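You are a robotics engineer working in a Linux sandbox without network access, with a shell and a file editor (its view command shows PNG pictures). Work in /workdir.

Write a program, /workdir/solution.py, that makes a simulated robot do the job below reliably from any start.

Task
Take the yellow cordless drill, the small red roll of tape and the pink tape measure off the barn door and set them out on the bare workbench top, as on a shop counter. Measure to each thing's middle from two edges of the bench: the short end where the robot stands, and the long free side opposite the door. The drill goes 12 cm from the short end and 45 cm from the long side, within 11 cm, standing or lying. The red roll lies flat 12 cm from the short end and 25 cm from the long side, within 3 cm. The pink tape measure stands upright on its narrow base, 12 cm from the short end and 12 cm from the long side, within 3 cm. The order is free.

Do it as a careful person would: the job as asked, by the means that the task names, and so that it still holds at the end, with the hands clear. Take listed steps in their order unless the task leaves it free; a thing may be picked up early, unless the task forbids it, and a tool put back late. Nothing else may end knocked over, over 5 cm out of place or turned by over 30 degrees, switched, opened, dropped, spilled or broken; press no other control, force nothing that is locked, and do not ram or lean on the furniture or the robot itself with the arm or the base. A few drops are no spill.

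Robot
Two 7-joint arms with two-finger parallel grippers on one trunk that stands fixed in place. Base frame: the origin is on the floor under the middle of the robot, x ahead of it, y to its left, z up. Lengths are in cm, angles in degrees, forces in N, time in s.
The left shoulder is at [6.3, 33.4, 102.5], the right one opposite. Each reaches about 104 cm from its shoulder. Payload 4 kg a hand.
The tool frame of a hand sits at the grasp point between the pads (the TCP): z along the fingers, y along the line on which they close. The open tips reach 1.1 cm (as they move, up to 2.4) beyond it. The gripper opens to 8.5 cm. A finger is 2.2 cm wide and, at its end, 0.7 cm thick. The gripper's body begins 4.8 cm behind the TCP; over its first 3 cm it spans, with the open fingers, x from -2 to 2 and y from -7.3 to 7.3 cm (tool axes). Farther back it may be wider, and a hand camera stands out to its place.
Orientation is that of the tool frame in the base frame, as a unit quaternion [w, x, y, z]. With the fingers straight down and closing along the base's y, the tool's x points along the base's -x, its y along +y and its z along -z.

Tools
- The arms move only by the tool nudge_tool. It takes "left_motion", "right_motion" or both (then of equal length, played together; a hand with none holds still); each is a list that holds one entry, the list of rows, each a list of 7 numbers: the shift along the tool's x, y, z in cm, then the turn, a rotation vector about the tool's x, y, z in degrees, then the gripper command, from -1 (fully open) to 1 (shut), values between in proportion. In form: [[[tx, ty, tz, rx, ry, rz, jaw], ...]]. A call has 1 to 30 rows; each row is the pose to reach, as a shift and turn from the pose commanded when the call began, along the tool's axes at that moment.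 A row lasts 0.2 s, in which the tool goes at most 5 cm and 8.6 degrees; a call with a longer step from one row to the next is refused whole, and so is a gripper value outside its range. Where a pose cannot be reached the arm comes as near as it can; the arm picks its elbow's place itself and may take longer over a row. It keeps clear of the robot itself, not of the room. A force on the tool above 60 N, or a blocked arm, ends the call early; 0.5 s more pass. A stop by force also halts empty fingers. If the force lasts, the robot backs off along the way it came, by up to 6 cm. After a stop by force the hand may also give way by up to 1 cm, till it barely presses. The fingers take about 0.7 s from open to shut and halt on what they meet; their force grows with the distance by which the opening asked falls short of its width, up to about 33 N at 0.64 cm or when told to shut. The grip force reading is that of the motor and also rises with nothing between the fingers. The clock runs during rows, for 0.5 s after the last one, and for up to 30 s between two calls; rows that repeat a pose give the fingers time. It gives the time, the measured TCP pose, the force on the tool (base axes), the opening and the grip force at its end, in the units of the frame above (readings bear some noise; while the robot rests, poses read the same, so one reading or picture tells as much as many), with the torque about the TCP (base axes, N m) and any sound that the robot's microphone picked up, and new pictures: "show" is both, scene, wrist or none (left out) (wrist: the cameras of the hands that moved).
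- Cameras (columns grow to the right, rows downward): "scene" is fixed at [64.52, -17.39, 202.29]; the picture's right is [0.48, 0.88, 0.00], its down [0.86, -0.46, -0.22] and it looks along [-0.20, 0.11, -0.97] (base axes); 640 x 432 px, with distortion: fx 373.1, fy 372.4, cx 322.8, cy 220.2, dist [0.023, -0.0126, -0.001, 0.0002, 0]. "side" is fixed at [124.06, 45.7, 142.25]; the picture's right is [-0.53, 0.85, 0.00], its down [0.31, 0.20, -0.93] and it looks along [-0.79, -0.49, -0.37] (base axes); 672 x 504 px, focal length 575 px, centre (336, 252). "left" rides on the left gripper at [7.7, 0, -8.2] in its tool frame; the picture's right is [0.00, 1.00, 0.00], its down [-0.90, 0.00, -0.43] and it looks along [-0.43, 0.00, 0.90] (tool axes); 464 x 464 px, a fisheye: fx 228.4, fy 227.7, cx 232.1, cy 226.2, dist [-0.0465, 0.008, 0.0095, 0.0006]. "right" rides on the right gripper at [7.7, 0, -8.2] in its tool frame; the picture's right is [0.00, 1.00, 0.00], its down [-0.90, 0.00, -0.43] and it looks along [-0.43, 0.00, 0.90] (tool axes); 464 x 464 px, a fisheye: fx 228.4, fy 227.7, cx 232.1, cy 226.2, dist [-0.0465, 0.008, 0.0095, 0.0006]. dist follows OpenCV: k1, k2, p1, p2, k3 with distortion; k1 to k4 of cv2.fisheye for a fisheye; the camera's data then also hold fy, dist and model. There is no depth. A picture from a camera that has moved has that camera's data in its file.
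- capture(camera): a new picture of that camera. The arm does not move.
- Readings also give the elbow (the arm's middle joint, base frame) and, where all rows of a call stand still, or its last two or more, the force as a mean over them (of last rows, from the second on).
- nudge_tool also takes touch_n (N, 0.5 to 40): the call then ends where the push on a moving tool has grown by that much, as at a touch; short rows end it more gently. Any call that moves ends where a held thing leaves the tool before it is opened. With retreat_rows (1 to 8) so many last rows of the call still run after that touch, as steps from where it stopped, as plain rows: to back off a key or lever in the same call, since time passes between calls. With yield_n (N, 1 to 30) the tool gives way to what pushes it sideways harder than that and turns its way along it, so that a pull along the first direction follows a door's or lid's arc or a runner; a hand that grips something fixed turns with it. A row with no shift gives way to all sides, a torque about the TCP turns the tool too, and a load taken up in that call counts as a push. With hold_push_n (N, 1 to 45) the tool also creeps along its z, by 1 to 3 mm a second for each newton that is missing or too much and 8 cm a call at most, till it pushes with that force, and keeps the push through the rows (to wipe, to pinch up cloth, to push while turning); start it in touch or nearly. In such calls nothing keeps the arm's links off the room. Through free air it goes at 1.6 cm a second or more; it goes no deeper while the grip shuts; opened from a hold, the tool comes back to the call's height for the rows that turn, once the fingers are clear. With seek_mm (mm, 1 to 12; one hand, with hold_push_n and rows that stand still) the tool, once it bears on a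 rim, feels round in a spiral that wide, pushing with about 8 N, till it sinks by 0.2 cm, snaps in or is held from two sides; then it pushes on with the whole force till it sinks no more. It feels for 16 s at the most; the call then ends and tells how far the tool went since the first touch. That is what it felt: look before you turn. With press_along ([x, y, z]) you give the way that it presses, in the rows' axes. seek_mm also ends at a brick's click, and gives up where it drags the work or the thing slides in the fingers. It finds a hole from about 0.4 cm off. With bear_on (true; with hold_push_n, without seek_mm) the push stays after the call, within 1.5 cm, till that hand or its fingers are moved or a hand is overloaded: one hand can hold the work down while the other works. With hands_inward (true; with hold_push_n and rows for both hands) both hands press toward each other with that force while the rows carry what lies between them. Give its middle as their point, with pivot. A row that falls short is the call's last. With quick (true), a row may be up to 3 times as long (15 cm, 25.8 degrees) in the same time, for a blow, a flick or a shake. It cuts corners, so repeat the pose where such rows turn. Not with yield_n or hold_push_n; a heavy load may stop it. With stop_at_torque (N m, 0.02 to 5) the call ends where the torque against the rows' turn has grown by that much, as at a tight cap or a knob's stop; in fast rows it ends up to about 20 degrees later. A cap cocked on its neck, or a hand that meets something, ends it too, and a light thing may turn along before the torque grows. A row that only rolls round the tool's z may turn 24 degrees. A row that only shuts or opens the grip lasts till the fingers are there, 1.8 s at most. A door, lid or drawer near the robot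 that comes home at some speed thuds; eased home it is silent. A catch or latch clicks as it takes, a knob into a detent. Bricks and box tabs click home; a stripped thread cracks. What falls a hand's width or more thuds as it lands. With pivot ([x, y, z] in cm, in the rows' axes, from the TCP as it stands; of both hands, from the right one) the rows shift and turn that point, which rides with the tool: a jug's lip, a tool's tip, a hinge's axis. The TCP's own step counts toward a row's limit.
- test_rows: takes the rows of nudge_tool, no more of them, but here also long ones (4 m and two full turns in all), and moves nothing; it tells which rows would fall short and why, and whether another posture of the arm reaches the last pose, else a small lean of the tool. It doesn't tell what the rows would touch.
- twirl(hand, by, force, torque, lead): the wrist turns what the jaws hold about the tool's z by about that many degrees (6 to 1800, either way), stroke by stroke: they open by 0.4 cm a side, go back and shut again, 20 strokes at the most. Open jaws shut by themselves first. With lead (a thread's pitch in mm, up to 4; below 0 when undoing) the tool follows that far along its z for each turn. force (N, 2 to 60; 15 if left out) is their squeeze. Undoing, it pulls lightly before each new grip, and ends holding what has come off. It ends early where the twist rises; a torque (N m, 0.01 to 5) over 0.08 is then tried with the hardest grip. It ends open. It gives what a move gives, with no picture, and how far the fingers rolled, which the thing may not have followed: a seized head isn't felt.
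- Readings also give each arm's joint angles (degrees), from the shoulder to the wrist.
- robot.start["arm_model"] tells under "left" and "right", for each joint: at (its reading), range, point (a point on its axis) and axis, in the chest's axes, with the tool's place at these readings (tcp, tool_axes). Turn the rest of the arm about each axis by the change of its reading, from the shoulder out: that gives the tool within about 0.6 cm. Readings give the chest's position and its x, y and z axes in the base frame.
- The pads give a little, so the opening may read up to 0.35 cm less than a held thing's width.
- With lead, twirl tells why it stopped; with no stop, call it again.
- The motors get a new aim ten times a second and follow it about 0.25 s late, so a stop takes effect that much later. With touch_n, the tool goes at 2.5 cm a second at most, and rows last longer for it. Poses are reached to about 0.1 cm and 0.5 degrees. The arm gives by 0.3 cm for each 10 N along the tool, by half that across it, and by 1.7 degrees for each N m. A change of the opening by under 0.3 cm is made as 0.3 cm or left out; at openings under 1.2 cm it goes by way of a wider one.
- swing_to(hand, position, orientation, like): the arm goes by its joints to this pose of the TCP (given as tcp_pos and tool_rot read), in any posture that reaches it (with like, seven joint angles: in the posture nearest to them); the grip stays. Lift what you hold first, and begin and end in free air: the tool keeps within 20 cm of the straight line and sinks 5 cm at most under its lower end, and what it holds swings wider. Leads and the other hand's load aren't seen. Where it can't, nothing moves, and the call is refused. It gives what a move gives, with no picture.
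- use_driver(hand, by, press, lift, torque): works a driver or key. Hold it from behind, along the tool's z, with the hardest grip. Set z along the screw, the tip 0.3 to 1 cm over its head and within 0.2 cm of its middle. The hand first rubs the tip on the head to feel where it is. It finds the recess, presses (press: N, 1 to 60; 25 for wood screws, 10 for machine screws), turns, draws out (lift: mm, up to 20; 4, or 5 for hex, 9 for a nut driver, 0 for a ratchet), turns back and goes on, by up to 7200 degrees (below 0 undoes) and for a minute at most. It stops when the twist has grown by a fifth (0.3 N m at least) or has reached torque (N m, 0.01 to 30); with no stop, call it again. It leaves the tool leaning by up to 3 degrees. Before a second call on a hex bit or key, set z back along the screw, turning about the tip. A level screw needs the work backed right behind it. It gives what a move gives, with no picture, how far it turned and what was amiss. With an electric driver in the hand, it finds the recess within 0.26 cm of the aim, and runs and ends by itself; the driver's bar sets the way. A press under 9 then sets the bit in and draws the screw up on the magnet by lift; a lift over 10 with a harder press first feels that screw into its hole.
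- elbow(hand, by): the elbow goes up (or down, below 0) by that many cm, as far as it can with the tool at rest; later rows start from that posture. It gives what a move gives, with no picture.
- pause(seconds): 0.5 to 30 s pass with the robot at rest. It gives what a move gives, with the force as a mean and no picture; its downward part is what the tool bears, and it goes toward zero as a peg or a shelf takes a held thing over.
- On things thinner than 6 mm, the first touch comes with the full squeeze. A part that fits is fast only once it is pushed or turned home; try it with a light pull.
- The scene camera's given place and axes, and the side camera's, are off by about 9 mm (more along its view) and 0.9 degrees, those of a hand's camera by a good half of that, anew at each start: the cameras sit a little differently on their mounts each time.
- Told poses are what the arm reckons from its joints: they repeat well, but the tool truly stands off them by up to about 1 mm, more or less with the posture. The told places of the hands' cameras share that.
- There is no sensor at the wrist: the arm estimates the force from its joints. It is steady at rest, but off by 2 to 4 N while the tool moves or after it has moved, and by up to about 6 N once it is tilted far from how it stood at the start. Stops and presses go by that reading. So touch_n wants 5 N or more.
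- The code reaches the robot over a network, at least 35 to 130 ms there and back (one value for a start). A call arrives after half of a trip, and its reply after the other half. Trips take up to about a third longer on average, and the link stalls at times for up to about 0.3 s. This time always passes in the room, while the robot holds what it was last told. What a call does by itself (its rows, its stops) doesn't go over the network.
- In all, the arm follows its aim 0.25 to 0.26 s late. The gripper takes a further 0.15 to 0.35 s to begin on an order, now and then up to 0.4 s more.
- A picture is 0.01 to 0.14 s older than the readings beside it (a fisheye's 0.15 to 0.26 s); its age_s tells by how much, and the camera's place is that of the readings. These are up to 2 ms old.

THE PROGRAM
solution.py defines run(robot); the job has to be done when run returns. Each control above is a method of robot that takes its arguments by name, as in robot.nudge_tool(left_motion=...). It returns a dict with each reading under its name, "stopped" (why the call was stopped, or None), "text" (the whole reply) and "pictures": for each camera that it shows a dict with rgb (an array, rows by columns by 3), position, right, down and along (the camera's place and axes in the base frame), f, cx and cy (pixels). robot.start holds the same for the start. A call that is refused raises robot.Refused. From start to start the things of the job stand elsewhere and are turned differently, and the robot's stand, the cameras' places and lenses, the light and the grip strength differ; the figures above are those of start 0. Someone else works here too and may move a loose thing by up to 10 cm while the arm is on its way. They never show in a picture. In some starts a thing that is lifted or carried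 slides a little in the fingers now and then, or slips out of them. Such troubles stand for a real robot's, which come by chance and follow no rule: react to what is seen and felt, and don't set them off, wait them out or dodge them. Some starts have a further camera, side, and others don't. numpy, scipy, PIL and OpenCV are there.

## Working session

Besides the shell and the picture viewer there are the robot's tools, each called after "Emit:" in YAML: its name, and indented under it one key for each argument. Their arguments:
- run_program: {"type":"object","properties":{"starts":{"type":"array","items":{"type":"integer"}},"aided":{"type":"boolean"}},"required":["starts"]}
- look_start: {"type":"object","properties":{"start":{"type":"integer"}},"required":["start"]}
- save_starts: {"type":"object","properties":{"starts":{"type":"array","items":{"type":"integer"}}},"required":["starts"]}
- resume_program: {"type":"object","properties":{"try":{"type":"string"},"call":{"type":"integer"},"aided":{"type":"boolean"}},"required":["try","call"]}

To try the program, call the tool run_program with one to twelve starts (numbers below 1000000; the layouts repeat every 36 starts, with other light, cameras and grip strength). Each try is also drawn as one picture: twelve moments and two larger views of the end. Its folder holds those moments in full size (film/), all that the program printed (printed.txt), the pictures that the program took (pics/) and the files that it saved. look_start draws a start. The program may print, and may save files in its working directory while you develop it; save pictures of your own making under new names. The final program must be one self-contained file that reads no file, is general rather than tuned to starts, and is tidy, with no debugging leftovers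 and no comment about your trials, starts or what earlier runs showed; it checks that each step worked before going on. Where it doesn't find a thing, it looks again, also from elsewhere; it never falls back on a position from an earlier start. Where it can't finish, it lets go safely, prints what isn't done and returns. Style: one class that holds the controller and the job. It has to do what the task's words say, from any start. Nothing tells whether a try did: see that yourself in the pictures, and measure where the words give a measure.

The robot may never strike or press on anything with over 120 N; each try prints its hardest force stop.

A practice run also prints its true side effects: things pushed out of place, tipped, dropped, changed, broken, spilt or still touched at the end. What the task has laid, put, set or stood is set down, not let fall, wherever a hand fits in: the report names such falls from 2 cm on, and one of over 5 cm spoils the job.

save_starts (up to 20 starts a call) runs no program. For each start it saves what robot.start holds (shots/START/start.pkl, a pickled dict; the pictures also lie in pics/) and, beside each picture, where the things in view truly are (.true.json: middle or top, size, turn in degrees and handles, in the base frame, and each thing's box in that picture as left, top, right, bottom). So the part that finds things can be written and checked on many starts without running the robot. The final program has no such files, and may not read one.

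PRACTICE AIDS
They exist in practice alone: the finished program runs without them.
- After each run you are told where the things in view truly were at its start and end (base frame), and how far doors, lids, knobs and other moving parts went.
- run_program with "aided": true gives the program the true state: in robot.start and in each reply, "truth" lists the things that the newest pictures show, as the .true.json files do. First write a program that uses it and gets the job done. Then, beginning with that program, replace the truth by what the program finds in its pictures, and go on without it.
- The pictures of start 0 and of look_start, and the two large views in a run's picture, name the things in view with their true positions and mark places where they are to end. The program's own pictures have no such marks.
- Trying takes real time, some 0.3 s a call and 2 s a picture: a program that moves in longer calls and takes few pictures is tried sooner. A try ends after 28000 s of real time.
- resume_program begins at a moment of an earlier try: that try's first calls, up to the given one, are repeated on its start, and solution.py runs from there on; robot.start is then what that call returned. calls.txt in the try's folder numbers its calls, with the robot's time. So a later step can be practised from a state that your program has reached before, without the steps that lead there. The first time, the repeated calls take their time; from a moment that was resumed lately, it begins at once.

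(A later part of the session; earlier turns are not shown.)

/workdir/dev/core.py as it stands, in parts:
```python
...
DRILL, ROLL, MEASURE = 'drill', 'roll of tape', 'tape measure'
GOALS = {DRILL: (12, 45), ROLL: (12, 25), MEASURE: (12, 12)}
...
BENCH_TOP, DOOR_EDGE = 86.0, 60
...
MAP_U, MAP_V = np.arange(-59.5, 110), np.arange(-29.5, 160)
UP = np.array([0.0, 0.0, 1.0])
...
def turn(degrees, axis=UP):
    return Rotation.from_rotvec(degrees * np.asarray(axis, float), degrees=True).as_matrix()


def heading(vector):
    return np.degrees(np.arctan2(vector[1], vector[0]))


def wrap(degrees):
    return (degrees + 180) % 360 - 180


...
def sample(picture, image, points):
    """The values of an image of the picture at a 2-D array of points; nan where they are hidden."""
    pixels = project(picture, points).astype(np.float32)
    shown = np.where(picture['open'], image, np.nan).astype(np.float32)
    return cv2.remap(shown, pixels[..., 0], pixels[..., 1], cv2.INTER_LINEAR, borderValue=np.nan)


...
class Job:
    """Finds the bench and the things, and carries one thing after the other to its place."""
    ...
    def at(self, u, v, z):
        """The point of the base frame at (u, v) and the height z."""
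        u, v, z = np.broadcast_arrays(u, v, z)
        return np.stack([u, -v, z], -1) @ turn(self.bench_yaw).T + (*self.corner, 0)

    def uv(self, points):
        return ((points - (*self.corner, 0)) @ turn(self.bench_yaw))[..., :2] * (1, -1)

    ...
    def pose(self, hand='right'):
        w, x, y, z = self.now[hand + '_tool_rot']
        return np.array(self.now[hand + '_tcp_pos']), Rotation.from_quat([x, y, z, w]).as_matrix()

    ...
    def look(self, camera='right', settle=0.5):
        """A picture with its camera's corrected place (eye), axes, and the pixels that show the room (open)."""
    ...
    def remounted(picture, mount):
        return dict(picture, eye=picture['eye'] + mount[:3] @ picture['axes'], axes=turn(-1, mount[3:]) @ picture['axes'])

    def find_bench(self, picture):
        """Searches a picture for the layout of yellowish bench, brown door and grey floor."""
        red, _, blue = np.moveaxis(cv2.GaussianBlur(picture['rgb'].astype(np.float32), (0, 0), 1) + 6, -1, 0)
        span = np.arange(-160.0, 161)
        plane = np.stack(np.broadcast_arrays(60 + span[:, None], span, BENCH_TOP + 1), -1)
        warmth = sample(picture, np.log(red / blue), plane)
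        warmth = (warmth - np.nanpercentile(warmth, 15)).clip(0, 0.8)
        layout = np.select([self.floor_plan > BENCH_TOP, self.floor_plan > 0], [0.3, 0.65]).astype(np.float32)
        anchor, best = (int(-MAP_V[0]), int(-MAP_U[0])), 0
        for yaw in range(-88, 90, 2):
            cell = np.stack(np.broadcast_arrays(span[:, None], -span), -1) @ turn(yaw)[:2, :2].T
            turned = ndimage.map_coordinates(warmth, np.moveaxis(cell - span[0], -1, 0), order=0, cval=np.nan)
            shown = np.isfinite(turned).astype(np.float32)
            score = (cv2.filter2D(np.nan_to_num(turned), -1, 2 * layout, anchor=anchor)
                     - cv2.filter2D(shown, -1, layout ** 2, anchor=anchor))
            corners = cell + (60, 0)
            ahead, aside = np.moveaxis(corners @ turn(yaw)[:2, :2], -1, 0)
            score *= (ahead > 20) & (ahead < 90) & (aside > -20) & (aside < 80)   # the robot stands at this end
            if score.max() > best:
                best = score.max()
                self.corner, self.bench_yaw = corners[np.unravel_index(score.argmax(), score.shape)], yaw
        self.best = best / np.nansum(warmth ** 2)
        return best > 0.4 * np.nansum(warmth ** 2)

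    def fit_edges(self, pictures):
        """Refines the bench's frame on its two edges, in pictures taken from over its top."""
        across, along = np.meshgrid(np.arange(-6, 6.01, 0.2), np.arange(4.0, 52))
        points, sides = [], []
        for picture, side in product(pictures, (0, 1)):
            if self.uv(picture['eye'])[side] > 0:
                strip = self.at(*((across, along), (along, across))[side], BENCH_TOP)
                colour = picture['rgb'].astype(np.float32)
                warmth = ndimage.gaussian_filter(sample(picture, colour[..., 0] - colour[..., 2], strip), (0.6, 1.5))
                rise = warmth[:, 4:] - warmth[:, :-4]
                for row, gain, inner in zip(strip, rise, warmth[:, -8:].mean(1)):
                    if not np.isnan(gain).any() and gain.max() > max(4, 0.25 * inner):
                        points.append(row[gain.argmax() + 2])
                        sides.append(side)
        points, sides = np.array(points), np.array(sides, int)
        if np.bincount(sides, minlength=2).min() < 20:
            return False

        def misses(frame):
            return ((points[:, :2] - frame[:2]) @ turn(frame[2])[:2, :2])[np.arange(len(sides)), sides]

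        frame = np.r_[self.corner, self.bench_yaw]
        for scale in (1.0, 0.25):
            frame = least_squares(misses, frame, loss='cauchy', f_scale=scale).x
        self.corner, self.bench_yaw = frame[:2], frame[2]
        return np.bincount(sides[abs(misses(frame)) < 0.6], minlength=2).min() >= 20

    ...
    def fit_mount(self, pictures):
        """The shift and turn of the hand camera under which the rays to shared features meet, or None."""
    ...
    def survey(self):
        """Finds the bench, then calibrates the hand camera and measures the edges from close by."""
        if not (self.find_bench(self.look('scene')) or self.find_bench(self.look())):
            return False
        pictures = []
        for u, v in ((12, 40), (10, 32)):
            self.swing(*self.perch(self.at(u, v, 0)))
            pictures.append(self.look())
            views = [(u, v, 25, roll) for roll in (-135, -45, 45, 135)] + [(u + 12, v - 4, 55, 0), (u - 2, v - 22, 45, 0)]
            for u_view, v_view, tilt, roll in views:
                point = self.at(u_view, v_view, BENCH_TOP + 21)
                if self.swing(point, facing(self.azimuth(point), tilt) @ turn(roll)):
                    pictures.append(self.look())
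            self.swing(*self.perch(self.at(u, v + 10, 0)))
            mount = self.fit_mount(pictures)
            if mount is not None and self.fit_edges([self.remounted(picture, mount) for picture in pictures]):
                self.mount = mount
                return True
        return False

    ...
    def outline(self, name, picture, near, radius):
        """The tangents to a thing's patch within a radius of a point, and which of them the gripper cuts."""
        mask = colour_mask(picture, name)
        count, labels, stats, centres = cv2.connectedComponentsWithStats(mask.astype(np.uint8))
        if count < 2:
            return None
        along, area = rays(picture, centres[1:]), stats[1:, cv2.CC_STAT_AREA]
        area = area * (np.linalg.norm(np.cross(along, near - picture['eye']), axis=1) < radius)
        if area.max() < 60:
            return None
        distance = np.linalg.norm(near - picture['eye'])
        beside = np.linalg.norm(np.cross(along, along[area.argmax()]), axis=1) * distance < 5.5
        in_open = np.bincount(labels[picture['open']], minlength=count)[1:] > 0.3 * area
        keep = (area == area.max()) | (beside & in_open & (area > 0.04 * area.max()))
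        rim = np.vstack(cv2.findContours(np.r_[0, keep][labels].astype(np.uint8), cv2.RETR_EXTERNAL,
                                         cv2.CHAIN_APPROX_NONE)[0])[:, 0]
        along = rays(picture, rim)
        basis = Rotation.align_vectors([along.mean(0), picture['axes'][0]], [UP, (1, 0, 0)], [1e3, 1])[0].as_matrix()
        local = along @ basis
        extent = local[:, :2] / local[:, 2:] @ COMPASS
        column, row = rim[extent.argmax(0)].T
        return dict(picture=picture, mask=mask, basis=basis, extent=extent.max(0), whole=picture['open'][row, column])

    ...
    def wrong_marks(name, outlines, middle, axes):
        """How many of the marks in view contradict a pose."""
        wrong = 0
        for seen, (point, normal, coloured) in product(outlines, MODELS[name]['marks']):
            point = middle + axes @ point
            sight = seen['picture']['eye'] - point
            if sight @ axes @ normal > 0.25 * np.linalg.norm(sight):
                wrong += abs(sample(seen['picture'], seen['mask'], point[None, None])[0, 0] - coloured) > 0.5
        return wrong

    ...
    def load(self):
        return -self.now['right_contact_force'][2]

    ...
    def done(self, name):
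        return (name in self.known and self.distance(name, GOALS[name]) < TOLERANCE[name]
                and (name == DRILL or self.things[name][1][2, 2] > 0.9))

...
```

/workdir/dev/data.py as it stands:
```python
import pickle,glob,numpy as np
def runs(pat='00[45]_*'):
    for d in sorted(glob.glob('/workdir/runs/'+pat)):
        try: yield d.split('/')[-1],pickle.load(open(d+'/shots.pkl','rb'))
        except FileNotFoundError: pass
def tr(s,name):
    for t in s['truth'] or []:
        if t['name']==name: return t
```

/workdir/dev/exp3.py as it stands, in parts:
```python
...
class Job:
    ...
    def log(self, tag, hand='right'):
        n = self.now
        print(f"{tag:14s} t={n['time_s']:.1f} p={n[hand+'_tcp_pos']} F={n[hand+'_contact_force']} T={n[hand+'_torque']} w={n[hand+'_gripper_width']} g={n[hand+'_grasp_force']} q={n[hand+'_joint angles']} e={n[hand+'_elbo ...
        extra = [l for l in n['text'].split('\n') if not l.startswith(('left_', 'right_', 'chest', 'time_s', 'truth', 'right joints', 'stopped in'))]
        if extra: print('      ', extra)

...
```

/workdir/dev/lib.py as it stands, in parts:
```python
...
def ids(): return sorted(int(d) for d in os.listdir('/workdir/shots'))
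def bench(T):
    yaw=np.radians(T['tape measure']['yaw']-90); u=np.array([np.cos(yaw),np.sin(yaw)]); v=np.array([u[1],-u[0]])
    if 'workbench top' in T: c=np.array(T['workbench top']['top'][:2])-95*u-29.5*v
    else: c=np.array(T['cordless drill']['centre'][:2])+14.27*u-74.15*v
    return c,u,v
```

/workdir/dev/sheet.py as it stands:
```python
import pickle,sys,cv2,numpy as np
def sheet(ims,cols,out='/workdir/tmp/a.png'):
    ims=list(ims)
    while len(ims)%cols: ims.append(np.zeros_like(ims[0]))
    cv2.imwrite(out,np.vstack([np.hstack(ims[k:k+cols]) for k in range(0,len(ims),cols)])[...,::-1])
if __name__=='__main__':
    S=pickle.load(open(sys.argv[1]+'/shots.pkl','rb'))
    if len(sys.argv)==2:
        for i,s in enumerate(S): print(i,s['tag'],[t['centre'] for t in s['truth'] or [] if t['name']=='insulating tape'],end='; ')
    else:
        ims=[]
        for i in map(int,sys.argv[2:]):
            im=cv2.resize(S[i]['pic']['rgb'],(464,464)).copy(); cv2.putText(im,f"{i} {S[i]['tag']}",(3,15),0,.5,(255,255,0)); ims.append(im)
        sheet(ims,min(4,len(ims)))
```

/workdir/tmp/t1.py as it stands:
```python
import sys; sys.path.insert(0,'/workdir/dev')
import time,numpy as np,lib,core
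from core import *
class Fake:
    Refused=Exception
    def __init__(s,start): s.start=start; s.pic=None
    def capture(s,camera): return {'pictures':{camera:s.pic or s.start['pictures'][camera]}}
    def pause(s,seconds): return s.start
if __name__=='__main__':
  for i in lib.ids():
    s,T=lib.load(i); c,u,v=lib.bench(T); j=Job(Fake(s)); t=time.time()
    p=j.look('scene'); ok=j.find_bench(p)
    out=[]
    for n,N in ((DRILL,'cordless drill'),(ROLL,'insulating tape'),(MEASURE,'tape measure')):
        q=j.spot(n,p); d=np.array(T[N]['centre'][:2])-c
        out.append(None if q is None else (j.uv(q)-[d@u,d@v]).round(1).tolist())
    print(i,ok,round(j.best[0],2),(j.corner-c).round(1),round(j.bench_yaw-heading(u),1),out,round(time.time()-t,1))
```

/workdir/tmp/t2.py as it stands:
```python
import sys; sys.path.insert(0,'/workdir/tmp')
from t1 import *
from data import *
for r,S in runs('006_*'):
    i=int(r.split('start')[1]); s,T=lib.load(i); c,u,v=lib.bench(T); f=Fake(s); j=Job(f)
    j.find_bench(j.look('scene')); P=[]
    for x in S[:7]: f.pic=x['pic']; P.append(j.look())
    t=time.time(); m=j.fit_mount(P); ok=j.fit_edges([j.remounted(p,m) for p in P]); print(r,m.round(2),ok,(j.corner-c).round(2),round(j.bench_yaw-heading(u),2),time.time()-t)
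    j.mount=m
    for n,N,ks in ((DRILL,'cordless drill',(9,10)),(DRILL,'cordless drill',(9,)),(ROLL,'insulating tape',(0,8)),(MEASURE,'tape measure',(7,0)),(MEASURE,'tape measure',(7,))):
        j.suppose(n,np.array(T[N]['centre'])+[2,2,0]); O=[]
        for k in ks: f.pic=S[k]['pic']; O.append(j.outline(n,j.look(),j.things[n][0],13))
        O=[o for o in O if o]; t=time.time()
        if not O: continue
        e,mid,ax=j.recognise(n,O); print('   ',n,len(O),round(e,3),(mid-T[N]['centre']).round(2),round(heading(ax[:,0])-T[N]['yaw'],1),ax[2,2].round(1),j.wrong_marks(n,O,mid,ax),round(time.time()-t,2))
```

```bash
cd /workdir; python3 - <<'E'
s=open('dev/core.py').read()
s=s.replace("""        return dict(picture=picture, mask=mask, basis=basis,""","""        light = mask | (picture['rgb'][..., 0] > 200)
        return dict(picture=picture, light=light, basis=basis,""")
s=s.replace("seen['mask']","seen['light']")
open('dev/core.py','w').write(s)
E
sed -i 's/j.best\[0\]/j.best/' tmp/t1.py; python3 tmp/t1.py;  python3 tmp/t2.py | grep -v tape
cat > tmp/t3.py <<'E'
import sys; sys.path.insert(0,'/workdir/tmp')
from t1 import *
from data import *
from sheet import sheet
ims=[]
for r,S in runs('006_start7'):
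    i=int(r.split('start')[1]); s,T=lib.load(i); c,u,v=lib.bench(T); f=Fake(s); j=Job(f)
    j.find_bench(j.look('scene')); P=[]
    for x in S[:7]: f.pic=x['pic']; P.append(j.look())
    m=j.fit_mount(P); j.corner=c; j.bench_yaw=heading(u)
    for p in P:
        p=j.remounted(p,m); g=np.arange(-12,65,.2); U,V=np.meshgrid(g,g,indexing='ij')
        im=np.nan_to_num(np.stack([sample(p,p['rgb'][...,k],j.at(U,V,86)) for k in range(3)],-1)).astype(np.uint8)
        im[60,::4]=255; im[::4,60]=255; ims.append(im); print(j.uv(p['eye']).round())
sheet(ims,4)
E
python3 tmp/t3.py
```

```text
0 True 0.77 [-2.   0.9] 0.0 [[-0.8, 1.0], [0.7, -0.2], [0.8, 0.3]] 1.9
1 True 0.7 [0.4 1.3] -1.0 [[0.1, 2.6], [0.6, 0.3], [1.9, 1.5]] 1.9
2 True 0.7 [1.  0.1] -2.0 [[-0.0, 3.9], [2.4, 0.6], [3.2, 2.2]] 1.9
3 True 0.78 [ 0.  -0.1] 0.0 [[-1.7, 1.6], [0.9, -0.1], [0.7, 1.5]] 2.0
4 True 0.85 [ 0.  -0.1] 0.0 [[-2.5, 0.4], [0.3, -0.5], [0.4, 0.9]] 1.9
5 True 0.71 [-3.  -2.1] 0.0 [[-1.0, 1.2], [0.9, 0.3], [1.5, 1.3]] 2.1
6 True 0.68 [0.  0.5] 0.0 [[-2.8, 0.6], [0.8, -0.1], [1.3, 0.3]] 1.9
7 True 0.74 [-1.6  4.9] 7.0 [[-8.5, 3.4], [-5.2, 5.0], [-4.5, 10.6]] 1.9
8 True 0.86 [-1.  -1.1] 0.0 [[-0.6, 0.4], [0.8, -0.7], [1.4, 0.7]] 1.9
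9 True 0.67 [-3.  2.] 0.0 [[-0.9, 2.5], [1.5, -0.1], [1.6, 0.3]] 2.0
10 True 0.81 [-2.  -0.1] 0.0 [[-1.1, 1.0], [1.2, -0.7], [1.1, 0.3]] 1.9
12 True 0.7 [-4.  -0.1] 8.0 [[-8.7, 0.0], [-4.6, 1.0], [-5.6, 6.0]] 1.9
13 True 0.74 [1. 0.] 0.0 [[-1.7, 0.8], [0.6, 0.2], [0.8, 1.2]] 2.0
14 True 0.72 [-1.  -0.1] 0.0 [[-1.0, 3.1], [1.6, 1.1], [2.4, 2.8]] 2.0
15 True 0.7 [-4.3 -4. ] 10.0 [None, [-6.1, -2.1], [-5.8, 6.0]] 2.0
16 True 0.74 [ 0.2 -2.8] -2.0 [[0.2, -0.4], [1.4, -1.3], [1.8, -1.5]] 2.1
17 True 0.69 [-2.5 -2.4] 2.0 [[-0.1, -2.0], [0.1, -2.0], [1.1, -0.8]] 2.0
18 True 0.8 [-0.1 -3.1] 0.0 [[-2.6, -0.8], [-0.4, -0.5], [-0.5, -0.1]] 2.0
19 True 0.69 [-1.5  1.7] 2.0 [[-2.9, 0.2], [-0.2, 0.1], [-0.3, 1.0]] 1.9
20 True 0.82 [-2.1 -0.1] 0.0 [[-2.5, 3.7], [0.5, 0.1], [0.3, 1.3]] 2.0
21 True 0.77 [-2.  -0.1] 0.0 [[-0.8, 0.1], [1.0, -0.6], [1.0, 0.2]] 2.0
22 True 0.7 [-3.  0.] 0.0 [[-0.2, 0.6], [1.5, -0.0], [1.8, -0.2]] 2.0
23 True 0.75 [ 0.  -0.1] 0.0 [[0.2, 2.0], [0.6, -0.3], [1.6, 1.0]] 2.0
006_start2 [-0.09  0.27  0.16 -0.15  0.5   0.27] True [-0.21 -0.43] -0.24 1.4251818656921387
    drill 2 0.148 [-0.11  0.05  7.2 ] -90.4 1.0 0 0.05
    drill 1 0.067 [-0.13  0.01  7.2 ] -90.5 1.0 0 0.06
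006_start22 [ 0.6   0.37 -0.2  -0.27 -0.02 -0.28] True [-0.32 -0.39] -0.03 0.8119347095489502
    drill 2 0.128 [-0.03 -0.06  7.2 ] -90.6 1.0 0 0.05
    drill 1 0.075 [-0.12 -0.16  7.2 ] -90.3 1.0 0 0.04
006_start7 [-0.09  0.02  0.1  -0.31 -0.34 -0.04] True [-1.09  0.49] 1.39 0.8636338710784912
    drill 2 0.135 [0.03 0.16 7.2 ] -89.9 1.0 0 0.06
    drill 1 0.067 [-0.03  0.14  7.2 ] -90.0 1.0 0 0.05
[-3. 58.]
[ 2. 39.]
[11. 34.]
[16. 44.]
[ 7. 49.]
[ 7. 16.]
[24. 41.]
```

View /workdir/tmp/a.png

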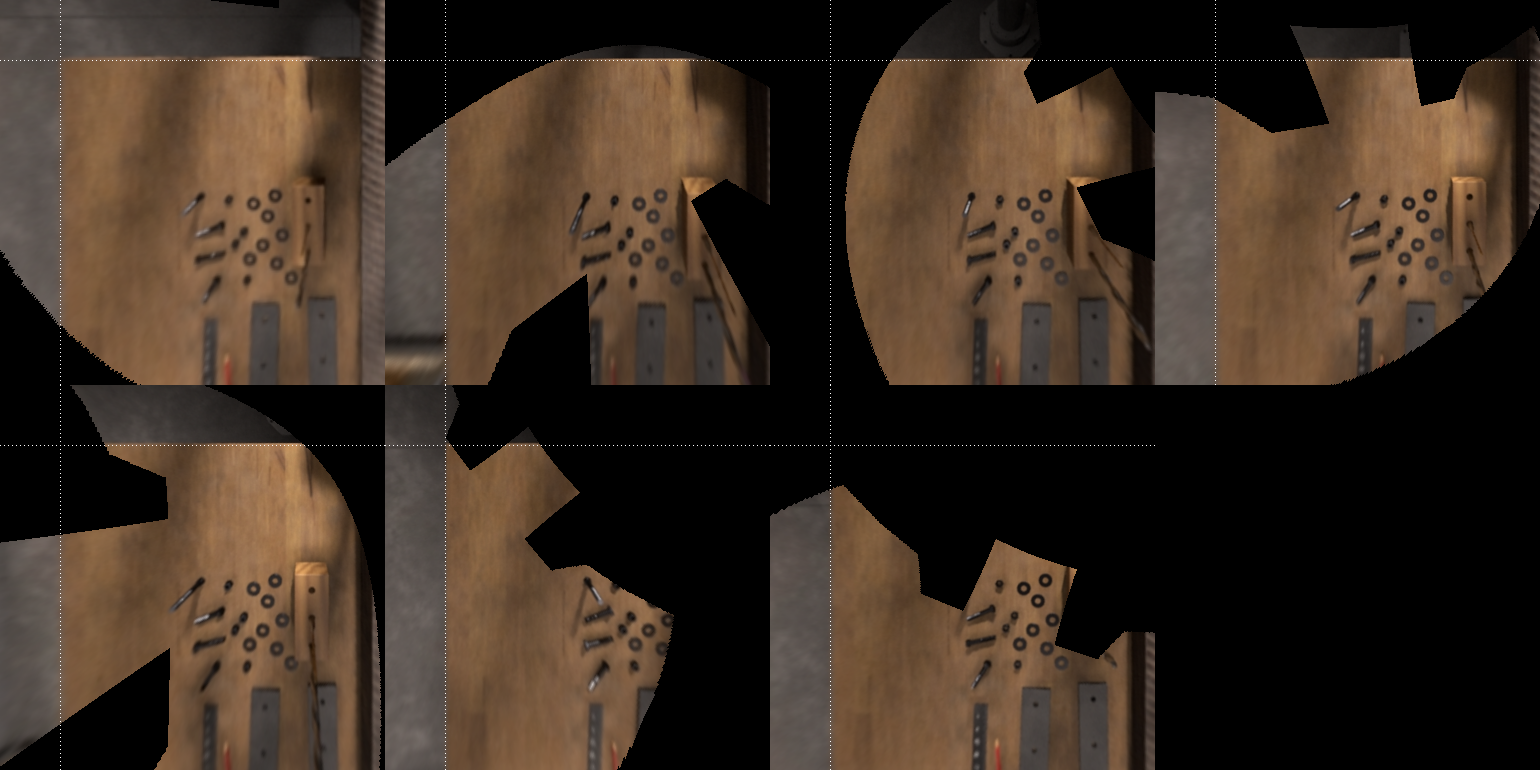

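```bash
cd /workdir; python3 - <<'E'
s=open('dev/core.py').read()
a=s.index('    def find_bench'); b=s.index('    def fit_edges')
s=s[:a]+'''    def find_bench(self, picture):
        """Searches for the bench's frame that best parts a picture into grey floor, brown door and yellowish bench."""
        red, _, blue = np.moveaxis(cv2.GaussianBlur(picture['rgb'].astype(np.float32), (0, 0), 1.5) + 6, -1, 0)
        span, middle = np.arange(-150.0, 151, 2), (60, 0)
        layout = self.floor_plan[::2, ::2]
        parts = [part.astype(np.float32) for part in (layout > BENCH_TOP, layout == BENCH_TOP)]
        anchor, best = (int(-MAP_V[0] / 2), int(-MAP_U[0] / 2)), 0
        for yaw in range(-88, 90, 2):
            corners = np.stack(np.broadcast_arrays(span[:, None], -span), -1) @ turn(yaw)[:2, :2].T + middle
            warmth = sample(picture, np.log(red / blue), np.dstack([corners, np.full(corners.shape[:2], BENCH_TOP + 1)]))
            warmth[np.linalg.norm(corners - middle, axis=-1) > 80] = np.nan
            shown, warmth = np.isfinite(warmth).astype(np.float32), np.nan_to_num(warmth - np.nanmean(warmth))
            (door, on_door), (bench, on_bench) = [
                [cv2.filter2D(image, -1, part, anchor=anchor, borderType=cv2.BORDER_CONSTANT) for image in (warmth, shown)]
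                for part in parts]
            score = (door ** 2 / (on_door + 1) + bench ** 2 / (on_bench + 1)
                     + (door + bench) ** 2 / (shown.sum() - on_door - on_bench + 1)) / (warmth ** 2).sum()
            ahead, aside = np.moveaxis(corners @ turn(yaw)[:2, :2], -1, 0)
            robot_at_end = (ahead > 20) & (ahead < 90) & (aside > -20) & (aside < 80)
            score *= robot_at_end & (bench > 0)
            if score.max() > best:
                best = score.max()
                self.corner, self.bench_yaw = corners[np.unravel_index(score.argmax(), score.shape)], yaw
        self.best = best
        return best > 0.4

'''+s[b:]
s=s.replace("""            if mount is not None and self.fit_edges([self.remounted(picture, mount) for picture in pictures]):
                self.mount = mount
                return True
""","""            if mount is not None:
                corrected = [self.remounted(picture, mount) for picture in pictures]
                if all(self.fit_edges(corrected) for _ in range(3)):
                    self.mount = mount
                    return True
""")
open('dev/core.py','w').write(s)
E
sed -i 's/ok=j.fit_edges(\[j.remounted(p,m) for p in P\])/ok=[j.fit_edges([j.remounted(p,m) for p in P]) for _ in range(3)]/' tmp/t2.py; python3 tmp/t1.py;  python3 tmp/t2.py | grep start; python3 - <<'E'
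import sys; sys.path.insert(0,'/workdir/dev')
import lib
for i in lib.ids():
    T=lib.load(i)[1]
    if 'workbench top' in T: print(i,T['workbench top']); break
E
```

```text
0 True 0.78 [-2.   0.9] 0.0 [[-0.8, 1.0], [0.7, -0.2], [0.8, 0.3]] 1.1
1 True 0.93 [-1.3  2.3] 1.0 [[-0.6, 1.6], [0.1, 0.7], [1.6, 2.5]] 1.1
2 True 0.68 [1.  0.1] -2.0 [[-0.0, 3.9], [2.4, 0.6], [3.2, 2.2]] 1.1
3 True 0.71 [-1.  -0.1] 0.0 [[-0.7, 1.6], [1.9, -0.1], [1.7, 1.5]] 1.1
4 True 0.84 [-0.4  1.5] -2.0 [[0.5, 2.5], [2.9, 0.6], [3.0, 1.3]] 1.1
5 True 0.72 [-5.  -2.1] 0.0 [[1.0, 1.2], [2.9, 0.3], [3.5, 1.3]] 1.1
6 True 0.79 [-1.6 -0. ] 2.0 [[-3.8, -0.6], [0.1, -0.5], [0.4, 1.4]] 1.1
7 True 0.91 [-1.   1.4] -1.0 [[-0.4, 3.9], [2.1, 1.1], [3.6, 2.4]] 1.1
8 True 0.82 [-2.  -0.1] 0.0 [[0.4, 1.4], [1.8, 0.3], [2.4, 1.7]] 1.1
9 True 0.8 [-3.  3.] 0.0 [[-0.9, 3.5], [1.5, 0.9], [1.6, 1.3]] 1.1
10 True 0.79 [-3.  -0.1] 0.0 [[-0.1, 1.0], [2.2, -0.7], [2.1, 0.3]] 1.1
12 True 0.69 [-0.8  1.2] -2.0 [[1.4, 4.3], [3.4, 1.7], [4.3, 2.4]] 1.0
13 True 0.81 [1.6 1.2] -2.0 [[0.4, 2.5], [2.2, 0.7], [2.6, 1.1]] 1.0
14 True 0.69 [0.1 2.3] -2.0 [[0.7, 6.0], [3.0, 2.6], [3.8, 4.0]] 1.1
15 True 0.77 [-1. -1.] 0.0 [None, [2.2, 0.0], [2.9, 1.3]] 1.0
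16 True 0.79 [-2.  -3.1] 0.0 [[-0.2, -1.2], [1.3, -0.8], [1.8, -0.4]] 1.1
17 True 0.73 [-3.5 -1.4] 2.0 [[0.9, -1.0], [1.1, -1.0], [2.1, 0.2]] 1.1
18 True 0.82 [ 0.3 -1.7] -2.0 [[-0.4, 1.2], [1.7, -0.0], [1.5, 0.2]] 1.1
19 True 0.78 [-2.1  3.9] 0.0 [[0.3, 3.0], [2.6, 1.8], [2.7, 1.9]] 1.1
20 True 0.87 [-1.5  1.4] -2.0 [[-0.4, 5.7], [2.2, 0.8], [2.1, 1.5]] 1.1
21 True 0.8 [-2.  -0.1] 0.0 [[-0.8, 0.1], [1.0, -0.6], [1.0, 0.2]] 1.0
22 True 0.74 [-3.  1.] 0.0 [[-0.2, 1.6], [1.5, 1.0], [1.8, 0.8]] 1.1
23 True 0.72 [-0.5  2.5] -2.0 [[3.5, 5.0], [3.7, 1.8], [4.6, 2.3]] 1.1
006_start2 [-0.09  0.27  0.16 -0.15  0.5   0.27] [np.True_, np.True_, np.True_] [-0.21 -0.42] -0.25 1.3636255264282227
006_start22 [ 0.6   0.37 -0.2  -0.26 -0.01 -0.28] [np.True_, np.True_, np.True_] [-0.31 -0.39] -0.03 0.7070505619049072
006_start7 [-0.08 -0.01  0.07 -0.36 -0.35 -0.03] [np.True_, np.True_, np.True_] [-0.32  0.12] -0.18 0.5922243595123291
1 {'name': 'workbench top', 'top': [116.3, -101.5, 86.0], 'size': [58.0, 188.0], 'yaw': 45.0}
```

```bash
cd /workdir; sed -i '/self.best = best/d' dev/core.py; sed -i 's/round(j.best,2),//' tmp/t1.py
cat > dev/tail.py <<'E'


# ---- development only ----
def run(robot):
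    import sys, pickle, time, traceback
    real = sys.stdout
    sys.stdout = open('log.txt', 'w', buffering=1)
    np.set_printoptions(precision=2, suppress=True, linewidth=200)
    shots, truth, depth = [], {}, [0]
    names = {DRILL: 'cordless drill', ROLL: 'insulating tape', MEASURE: 'tape measure'}

    class Proxy:
        Refused, start = robot.Refused, robot.start
        calls = 0
        def __getattr__(self, key):
            def call(**kw):
                Proxy.calls += 1
                try:
                    r = getattr(robot, key)(**kw)
                except robot.Refused as e:
                    print(' ' * depth[0], 'REFUSED', key, e); raise
                for t in r.get('truth') or []: truth[t['name']] = t
                if key == 'capture':
                    shots.append(dict(tag=tag[-1] if tag else '', cam=kw['camera'], pic=r['pictures'][kw['camera']], pose=job.pose(), truth=r.get('truth'), width=job.now['right_gripper_width'], mount=job.mount, frame=(job.corner, job.bench_yaw), things=dict(job.things)))
                elif key != 'pause':
                    extra = [l for l in r['text'].split('\n') if l and not l.startswith(('left_', 'right_', 'chest', 'time_s', 'truth', 'right joints', 'stopped in'))]
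                    p = np.array(r['right_tcp_pos'])
                    print(' ' * depth[0], f"#{Proxy.calls} {key[:5]} t={r['time_s']:.1f} uvz={np.r_[job.uv(p), p[2]]} F={r['right_contact_force']} w={r['right_gripper_width']} q={np.round(r['right_joint angles']).astype(int).tolist()}", 'STOP ' + r['stopped'] if r['stopped'] else '', extra or '')
                return r
            return call

    tag = []
    job = Job(Proxy())

    def state(name):
        if name not in job.things: return ''
        m, a = job.things[name]; t = truth.get(names[name])
        text = f"uvz={np.r_[job.uv(m), m[2]]} yaw={heading(a[:, 0]):.1f} up={a[2, 2]:.2f}"
        if t: text += f" err={(m - t['centre'] - UP * 7.2 * (name == DRILL)) @ a} dyaw={wrap(heading(a[:, 0]) - t['yaw'] + 90 * (name == DRILL)):.1f} ttilt={t['tilt']}"
        return text

    def trace(key, enter):
        inner = getattr(job, key)
        def outer(*a, **k):
            label = key + ' ' + ' '.join(str(x) for x in a if isinstance(x, (str, bool, tuple, float, int)) and not (isinstance(x, tuple) and isinstance(x[0], np.ndarray)))
            if enter: print(' ' * depth[0] + label)
            depth[0] += 1; tag.append(label); t0 = time.process_time()
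            r = inner(*a, **k)
            depth[0] -= 1; tag.pop()
            out = r
            if key in ('fit',):
                if tag[-1].startswith('confirm'): print(' ' * depth[0] + f"misfit {r[0]:.3f} whole {a[1][0]['whole'].mean():.2f}")
                return r
            if key == 'recognise': out = f"{r[0]:.3f} marks {job.wrong_marks(a[0], a[1], *r[1:])} views {len(a[1])}"
            if key == 'plan' and r: out = {k: np.round(v, 1).tolist() for k, v in r.items()}
            if key == 'legs': out = [(len(w), bool(e), np.r_[job.uv(w[-1][0]), w[-1][0][2]].round(1).tolist()) for w, e in r]
            if key == 'view_of_held':
                out = r[::6].round()
            if key == 'survey': out = (r, job.mount, job.corner, job.bench_yaw)
            print(' ' * depth[0] + f"<{label} pic{len(shots) - 1} {time.process_time() - t0:.1f}s: {out}", state(a[0]) if a and key in ('find', 'confirm', 'carry', 'view_of_held', 'transfer') else '')
            return r
        setattr(job, key, outer)

    for key in ('survey', 'find', 'transfer', 'approach', 'carry', 'let_go'): trace(key, True)
    for key in ('recognise', 'confirm', 'plan', 'legs', 'view_of_held', 'fit', 'suppose'): trace(key, False)
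    try:
        job.run()
    except Exception:
        traceback.print_exc(file=sys.stdout); traceback.print_exc(file=real)
    finally:
        pickle.dump(shots, open('shots.pkl', 'wb'))
        print('missing', [n for n in GOALS if not job.done(n)], 't', job.now['time_s'], file=real)
E
cat dev/core.py dev/tail.py > solution.py; python3 -c "import solution"
```

```text
(no output)
```

Emit:
run_program:
  starts: [2,7]
  aided: true

```text
start 2: the program ran to its end; ended at 730 s after 547 calls; force stops 0; side effects: none; picture: runs/007_start2/film.png
truly, at the start (base frame, cm): cordless drill middle [39.8, -44.1, 105.4], turned 112.0 degrees; insulating tape middle [66.5, -39.7, 91.3], turned -152.0 degrees; tape measure middle [79.8, -36.1, 93.9], turned 90.0 degrees; drill gear slider middle [39.4, -44.2, 116.2], slid to 0.0 (shut 0.0, open 1.2); drill direction switch middle [40.0, -43.5, 108.9], slid to 0.5 (shut -0.5, open 0.5); drill clutch collar middle [46.5, -41.4, 112.6], turned to 0.0 degrees (shut 0.0, open 240.0); drill trigger middle [41.4, -43.5, 106.7], slid to -0.0 (shut 0.0, open 0.9); drill chuck middle [50.1, -39.9, 112.6], turned to -0.0 degrees (shut 0.0, open 360.0); chuck sleeve middle [50.2, -39.9, 112.6], turned to 0.0 degrees (shut 0.0, open 180.0); 35 mm Forstner bit middle [54.2, -38.3, 112.6], turned 112.0 degrees; black battery pack release key middle [44.8, -42.1, 95.3], turned to -0.0 degrees (shut 0.0, open 9.0); black battery pack middle [40.5, -43.8, 93.0], turned 112.0 degrees
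truly, at the end (base frame, cm): cordless drill middle [64.5, -15.7, 101.0], turned 106.0 degrees; workbench top top [149.0, 0.6, 86.0], turned 90.0 degrees; insulating tape middle [65.8, 4.7, 86.9], turned -110.0 degrees; tape measure middle [65.7, 17.5, 89.5], turned 131.0 degrees; drill gear slider middle [64.2, -15.8, 111.8], slid to 0.0 (shut 0.0, open 1.2); drill direction switch middle [64.8, -15.1, 104.5], slid to 0.5 (shut -0.5, open 0.5); drill clutch collar middle [71.5, -13.7, 108.2], turned to 0.0 degrees (shut 0.0, open 240.0); drill trigger middle [66.2, -15.2, 102.3], slid to -0.0 (shut 0.0, open 0.9); drill chuck middle [75.2, -12.6, 108.2], turned to 0.0 degrees (shut 0.0, open 360.0); chuck sleeve middle [75.3, -12.5, 108.2], turned to 0.0 degrees (shut 0.0, open 180.0); 35 mm Forstner bit middle [79.4, -11.3, 108.2], turned 106.0 degrees; black battery pack release key middle [69.7, -14.2, 90.9], turned to -0.0 degrees (shut 0.0, open 9.0); black battery pack middle [65.3, -15.5, 88.6], turned 106.0 degrees
truly, parts that move: drill gear slider slides from 0 (shut) to 12 (open) mm: 0 at the start, 0 to 0 on the way, 0 at the end; drill direction switch slides from -5 (shut) to 5 (open) mm: 5 at the start, 5 to 5 on the way, 5 at the end; drill clutch collar turns from 0 (shut) to 240 (open) degrees: 0 at the start, 0 to 0 on the way, 0 at the end; drill trigger slides from 0 (shut) to 9 (open) mm: -0 at the start, -0 to -0 on the way, -0 at the end; drill chuck turns from 0 (shut) to 360 (open) degrees: -0 at the start, -0 to -0 on the way, 0 at the end; chuck sleeve turns from 0 (shut) to 180 (open) degrees: 0 at the start, 0 to 0 on the way, 0 at the end; black battery pack release key turns from 0 (shut) to 9 (open) degrees: -0 at the start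, -0 to -0 on the way, -0 at the end
missing [] t 730.2

start 7: the program ran to its end; ended at 642 s after 449 calls; force stops 0; side effects: none; picture: runs/007_start7/film.png
truly, at the start (base frame, cm): cordless drill middle [4.0, -52.2, 105.4], turned 67.0 degrees; workbench top top [112.8, -98.0, 86.0], turned 45.0 degrees; insulating tape middle [27.1, -68.0, 91.3], turned -171.0 degrees; tape measure middle [47.1, -90.9, 93.9], turned 45.0 degrees; drill clutch collar middle [10.7, -55.1, 112.6], turned to 0.0 degrees (shut 0.0, open 240.0); drill chuck middle [14.2, -56.6, 112.6], turned to -0.0 degrees (shut 0.0, open 360.0); chuck sleeve middle [14.3, -56.6, 112.6], turned to 0.0 degrees (shut 0.0, open 180.0); drill gear slider middle [3.6, -52.1, 116.2], slid to 0.0 (shut 0.0, open 1.2); 35 mm Forstner bit middle [18.3, -58.3, 112.6], turned 67.0 degrees; drill direction switch middle [4.6, -51.9, 108.9], slid to 0.5 (shut -0.5, open 0.5); drill trigger middle [5.6, -52.9, 106.7], slid to -0.0 (shut 0.0, open 0.9); black battery pack release key middle [8.9, -54.3, 95.3], turned to -0.0 degrees (shut 0.0, open 9.0); black battery pack middle [4.7, -52.6, 93.0], turned 67.0 degrees
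truly, at the end (base frame, cm): cordless drill middle [3.8, -52.3, 105.4], turned 70.0 degrees; workbench top top [112.8, -98.0, 86.0], turned 45.0 degrees; insulating tape middle [57.0, -36.0, 86.9], turned -119.0 degrees; tape measure middle [66.1, -26.7, 89.5], turned 96.0 degrees; 35 mm Forstner bit middle [18.4, -57.6, 112.6], turned 70.0 degrees; chuck sleeve middle [14.4, -56.1, 112.6], turned to 0.0 degrees (shut 0.0, open 180.0); drill chuck middle [14.2, -56.1, 112.6], turned to 0.0 degrees (shut 0.0, open 360.0); drill clutch collar middle [10.6, -54.8, 112.6], turned to 0.0 degrees (shut 0.0, open 240.0); drill gear slider middle [3.5, -52.2, 116.2], slid to 0.0 (shut 0.0, open 1.2); drill trigger middle [5.4, -52.9, 106.7], slid to -0.0 (shut 0.0, open 0.9)
truly, parts that move: drill clutch collar turns from 0 (shut) to 240 (open) degrees: 0 at the start, 0 to 0 on the way, 0 at the end; drill chuck turns from 0 (shut) to 360 (open) degrees: -0 at the start, -0 to -0 on the way, 0 at the end; chuck sleeve turns from 0 (shut) to 180 (open) degrees: 0 at the start, 0 to 0 on the way, 0 at the end; drill gear slider slides from 0 (shut) to 12 (open) mm: 0 at the start, 0 to 0 on the way, 0 at the end; drill direction switch slides from -5 (shut) to 5 (open) mm: 5 at the start, 5 to 5 on the way, 5 at the end; drill trigger slides from 0 (shut) to 9 (open) mm: -0 at the start, -0 to -0 on the way, -0 at the end; black battery pack release key turns from 0 (shut) to 9 (open) degrees: -0 at the start, -0 to -0 on the way, -0 at the end
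missing ['drill'] t 642.1
```

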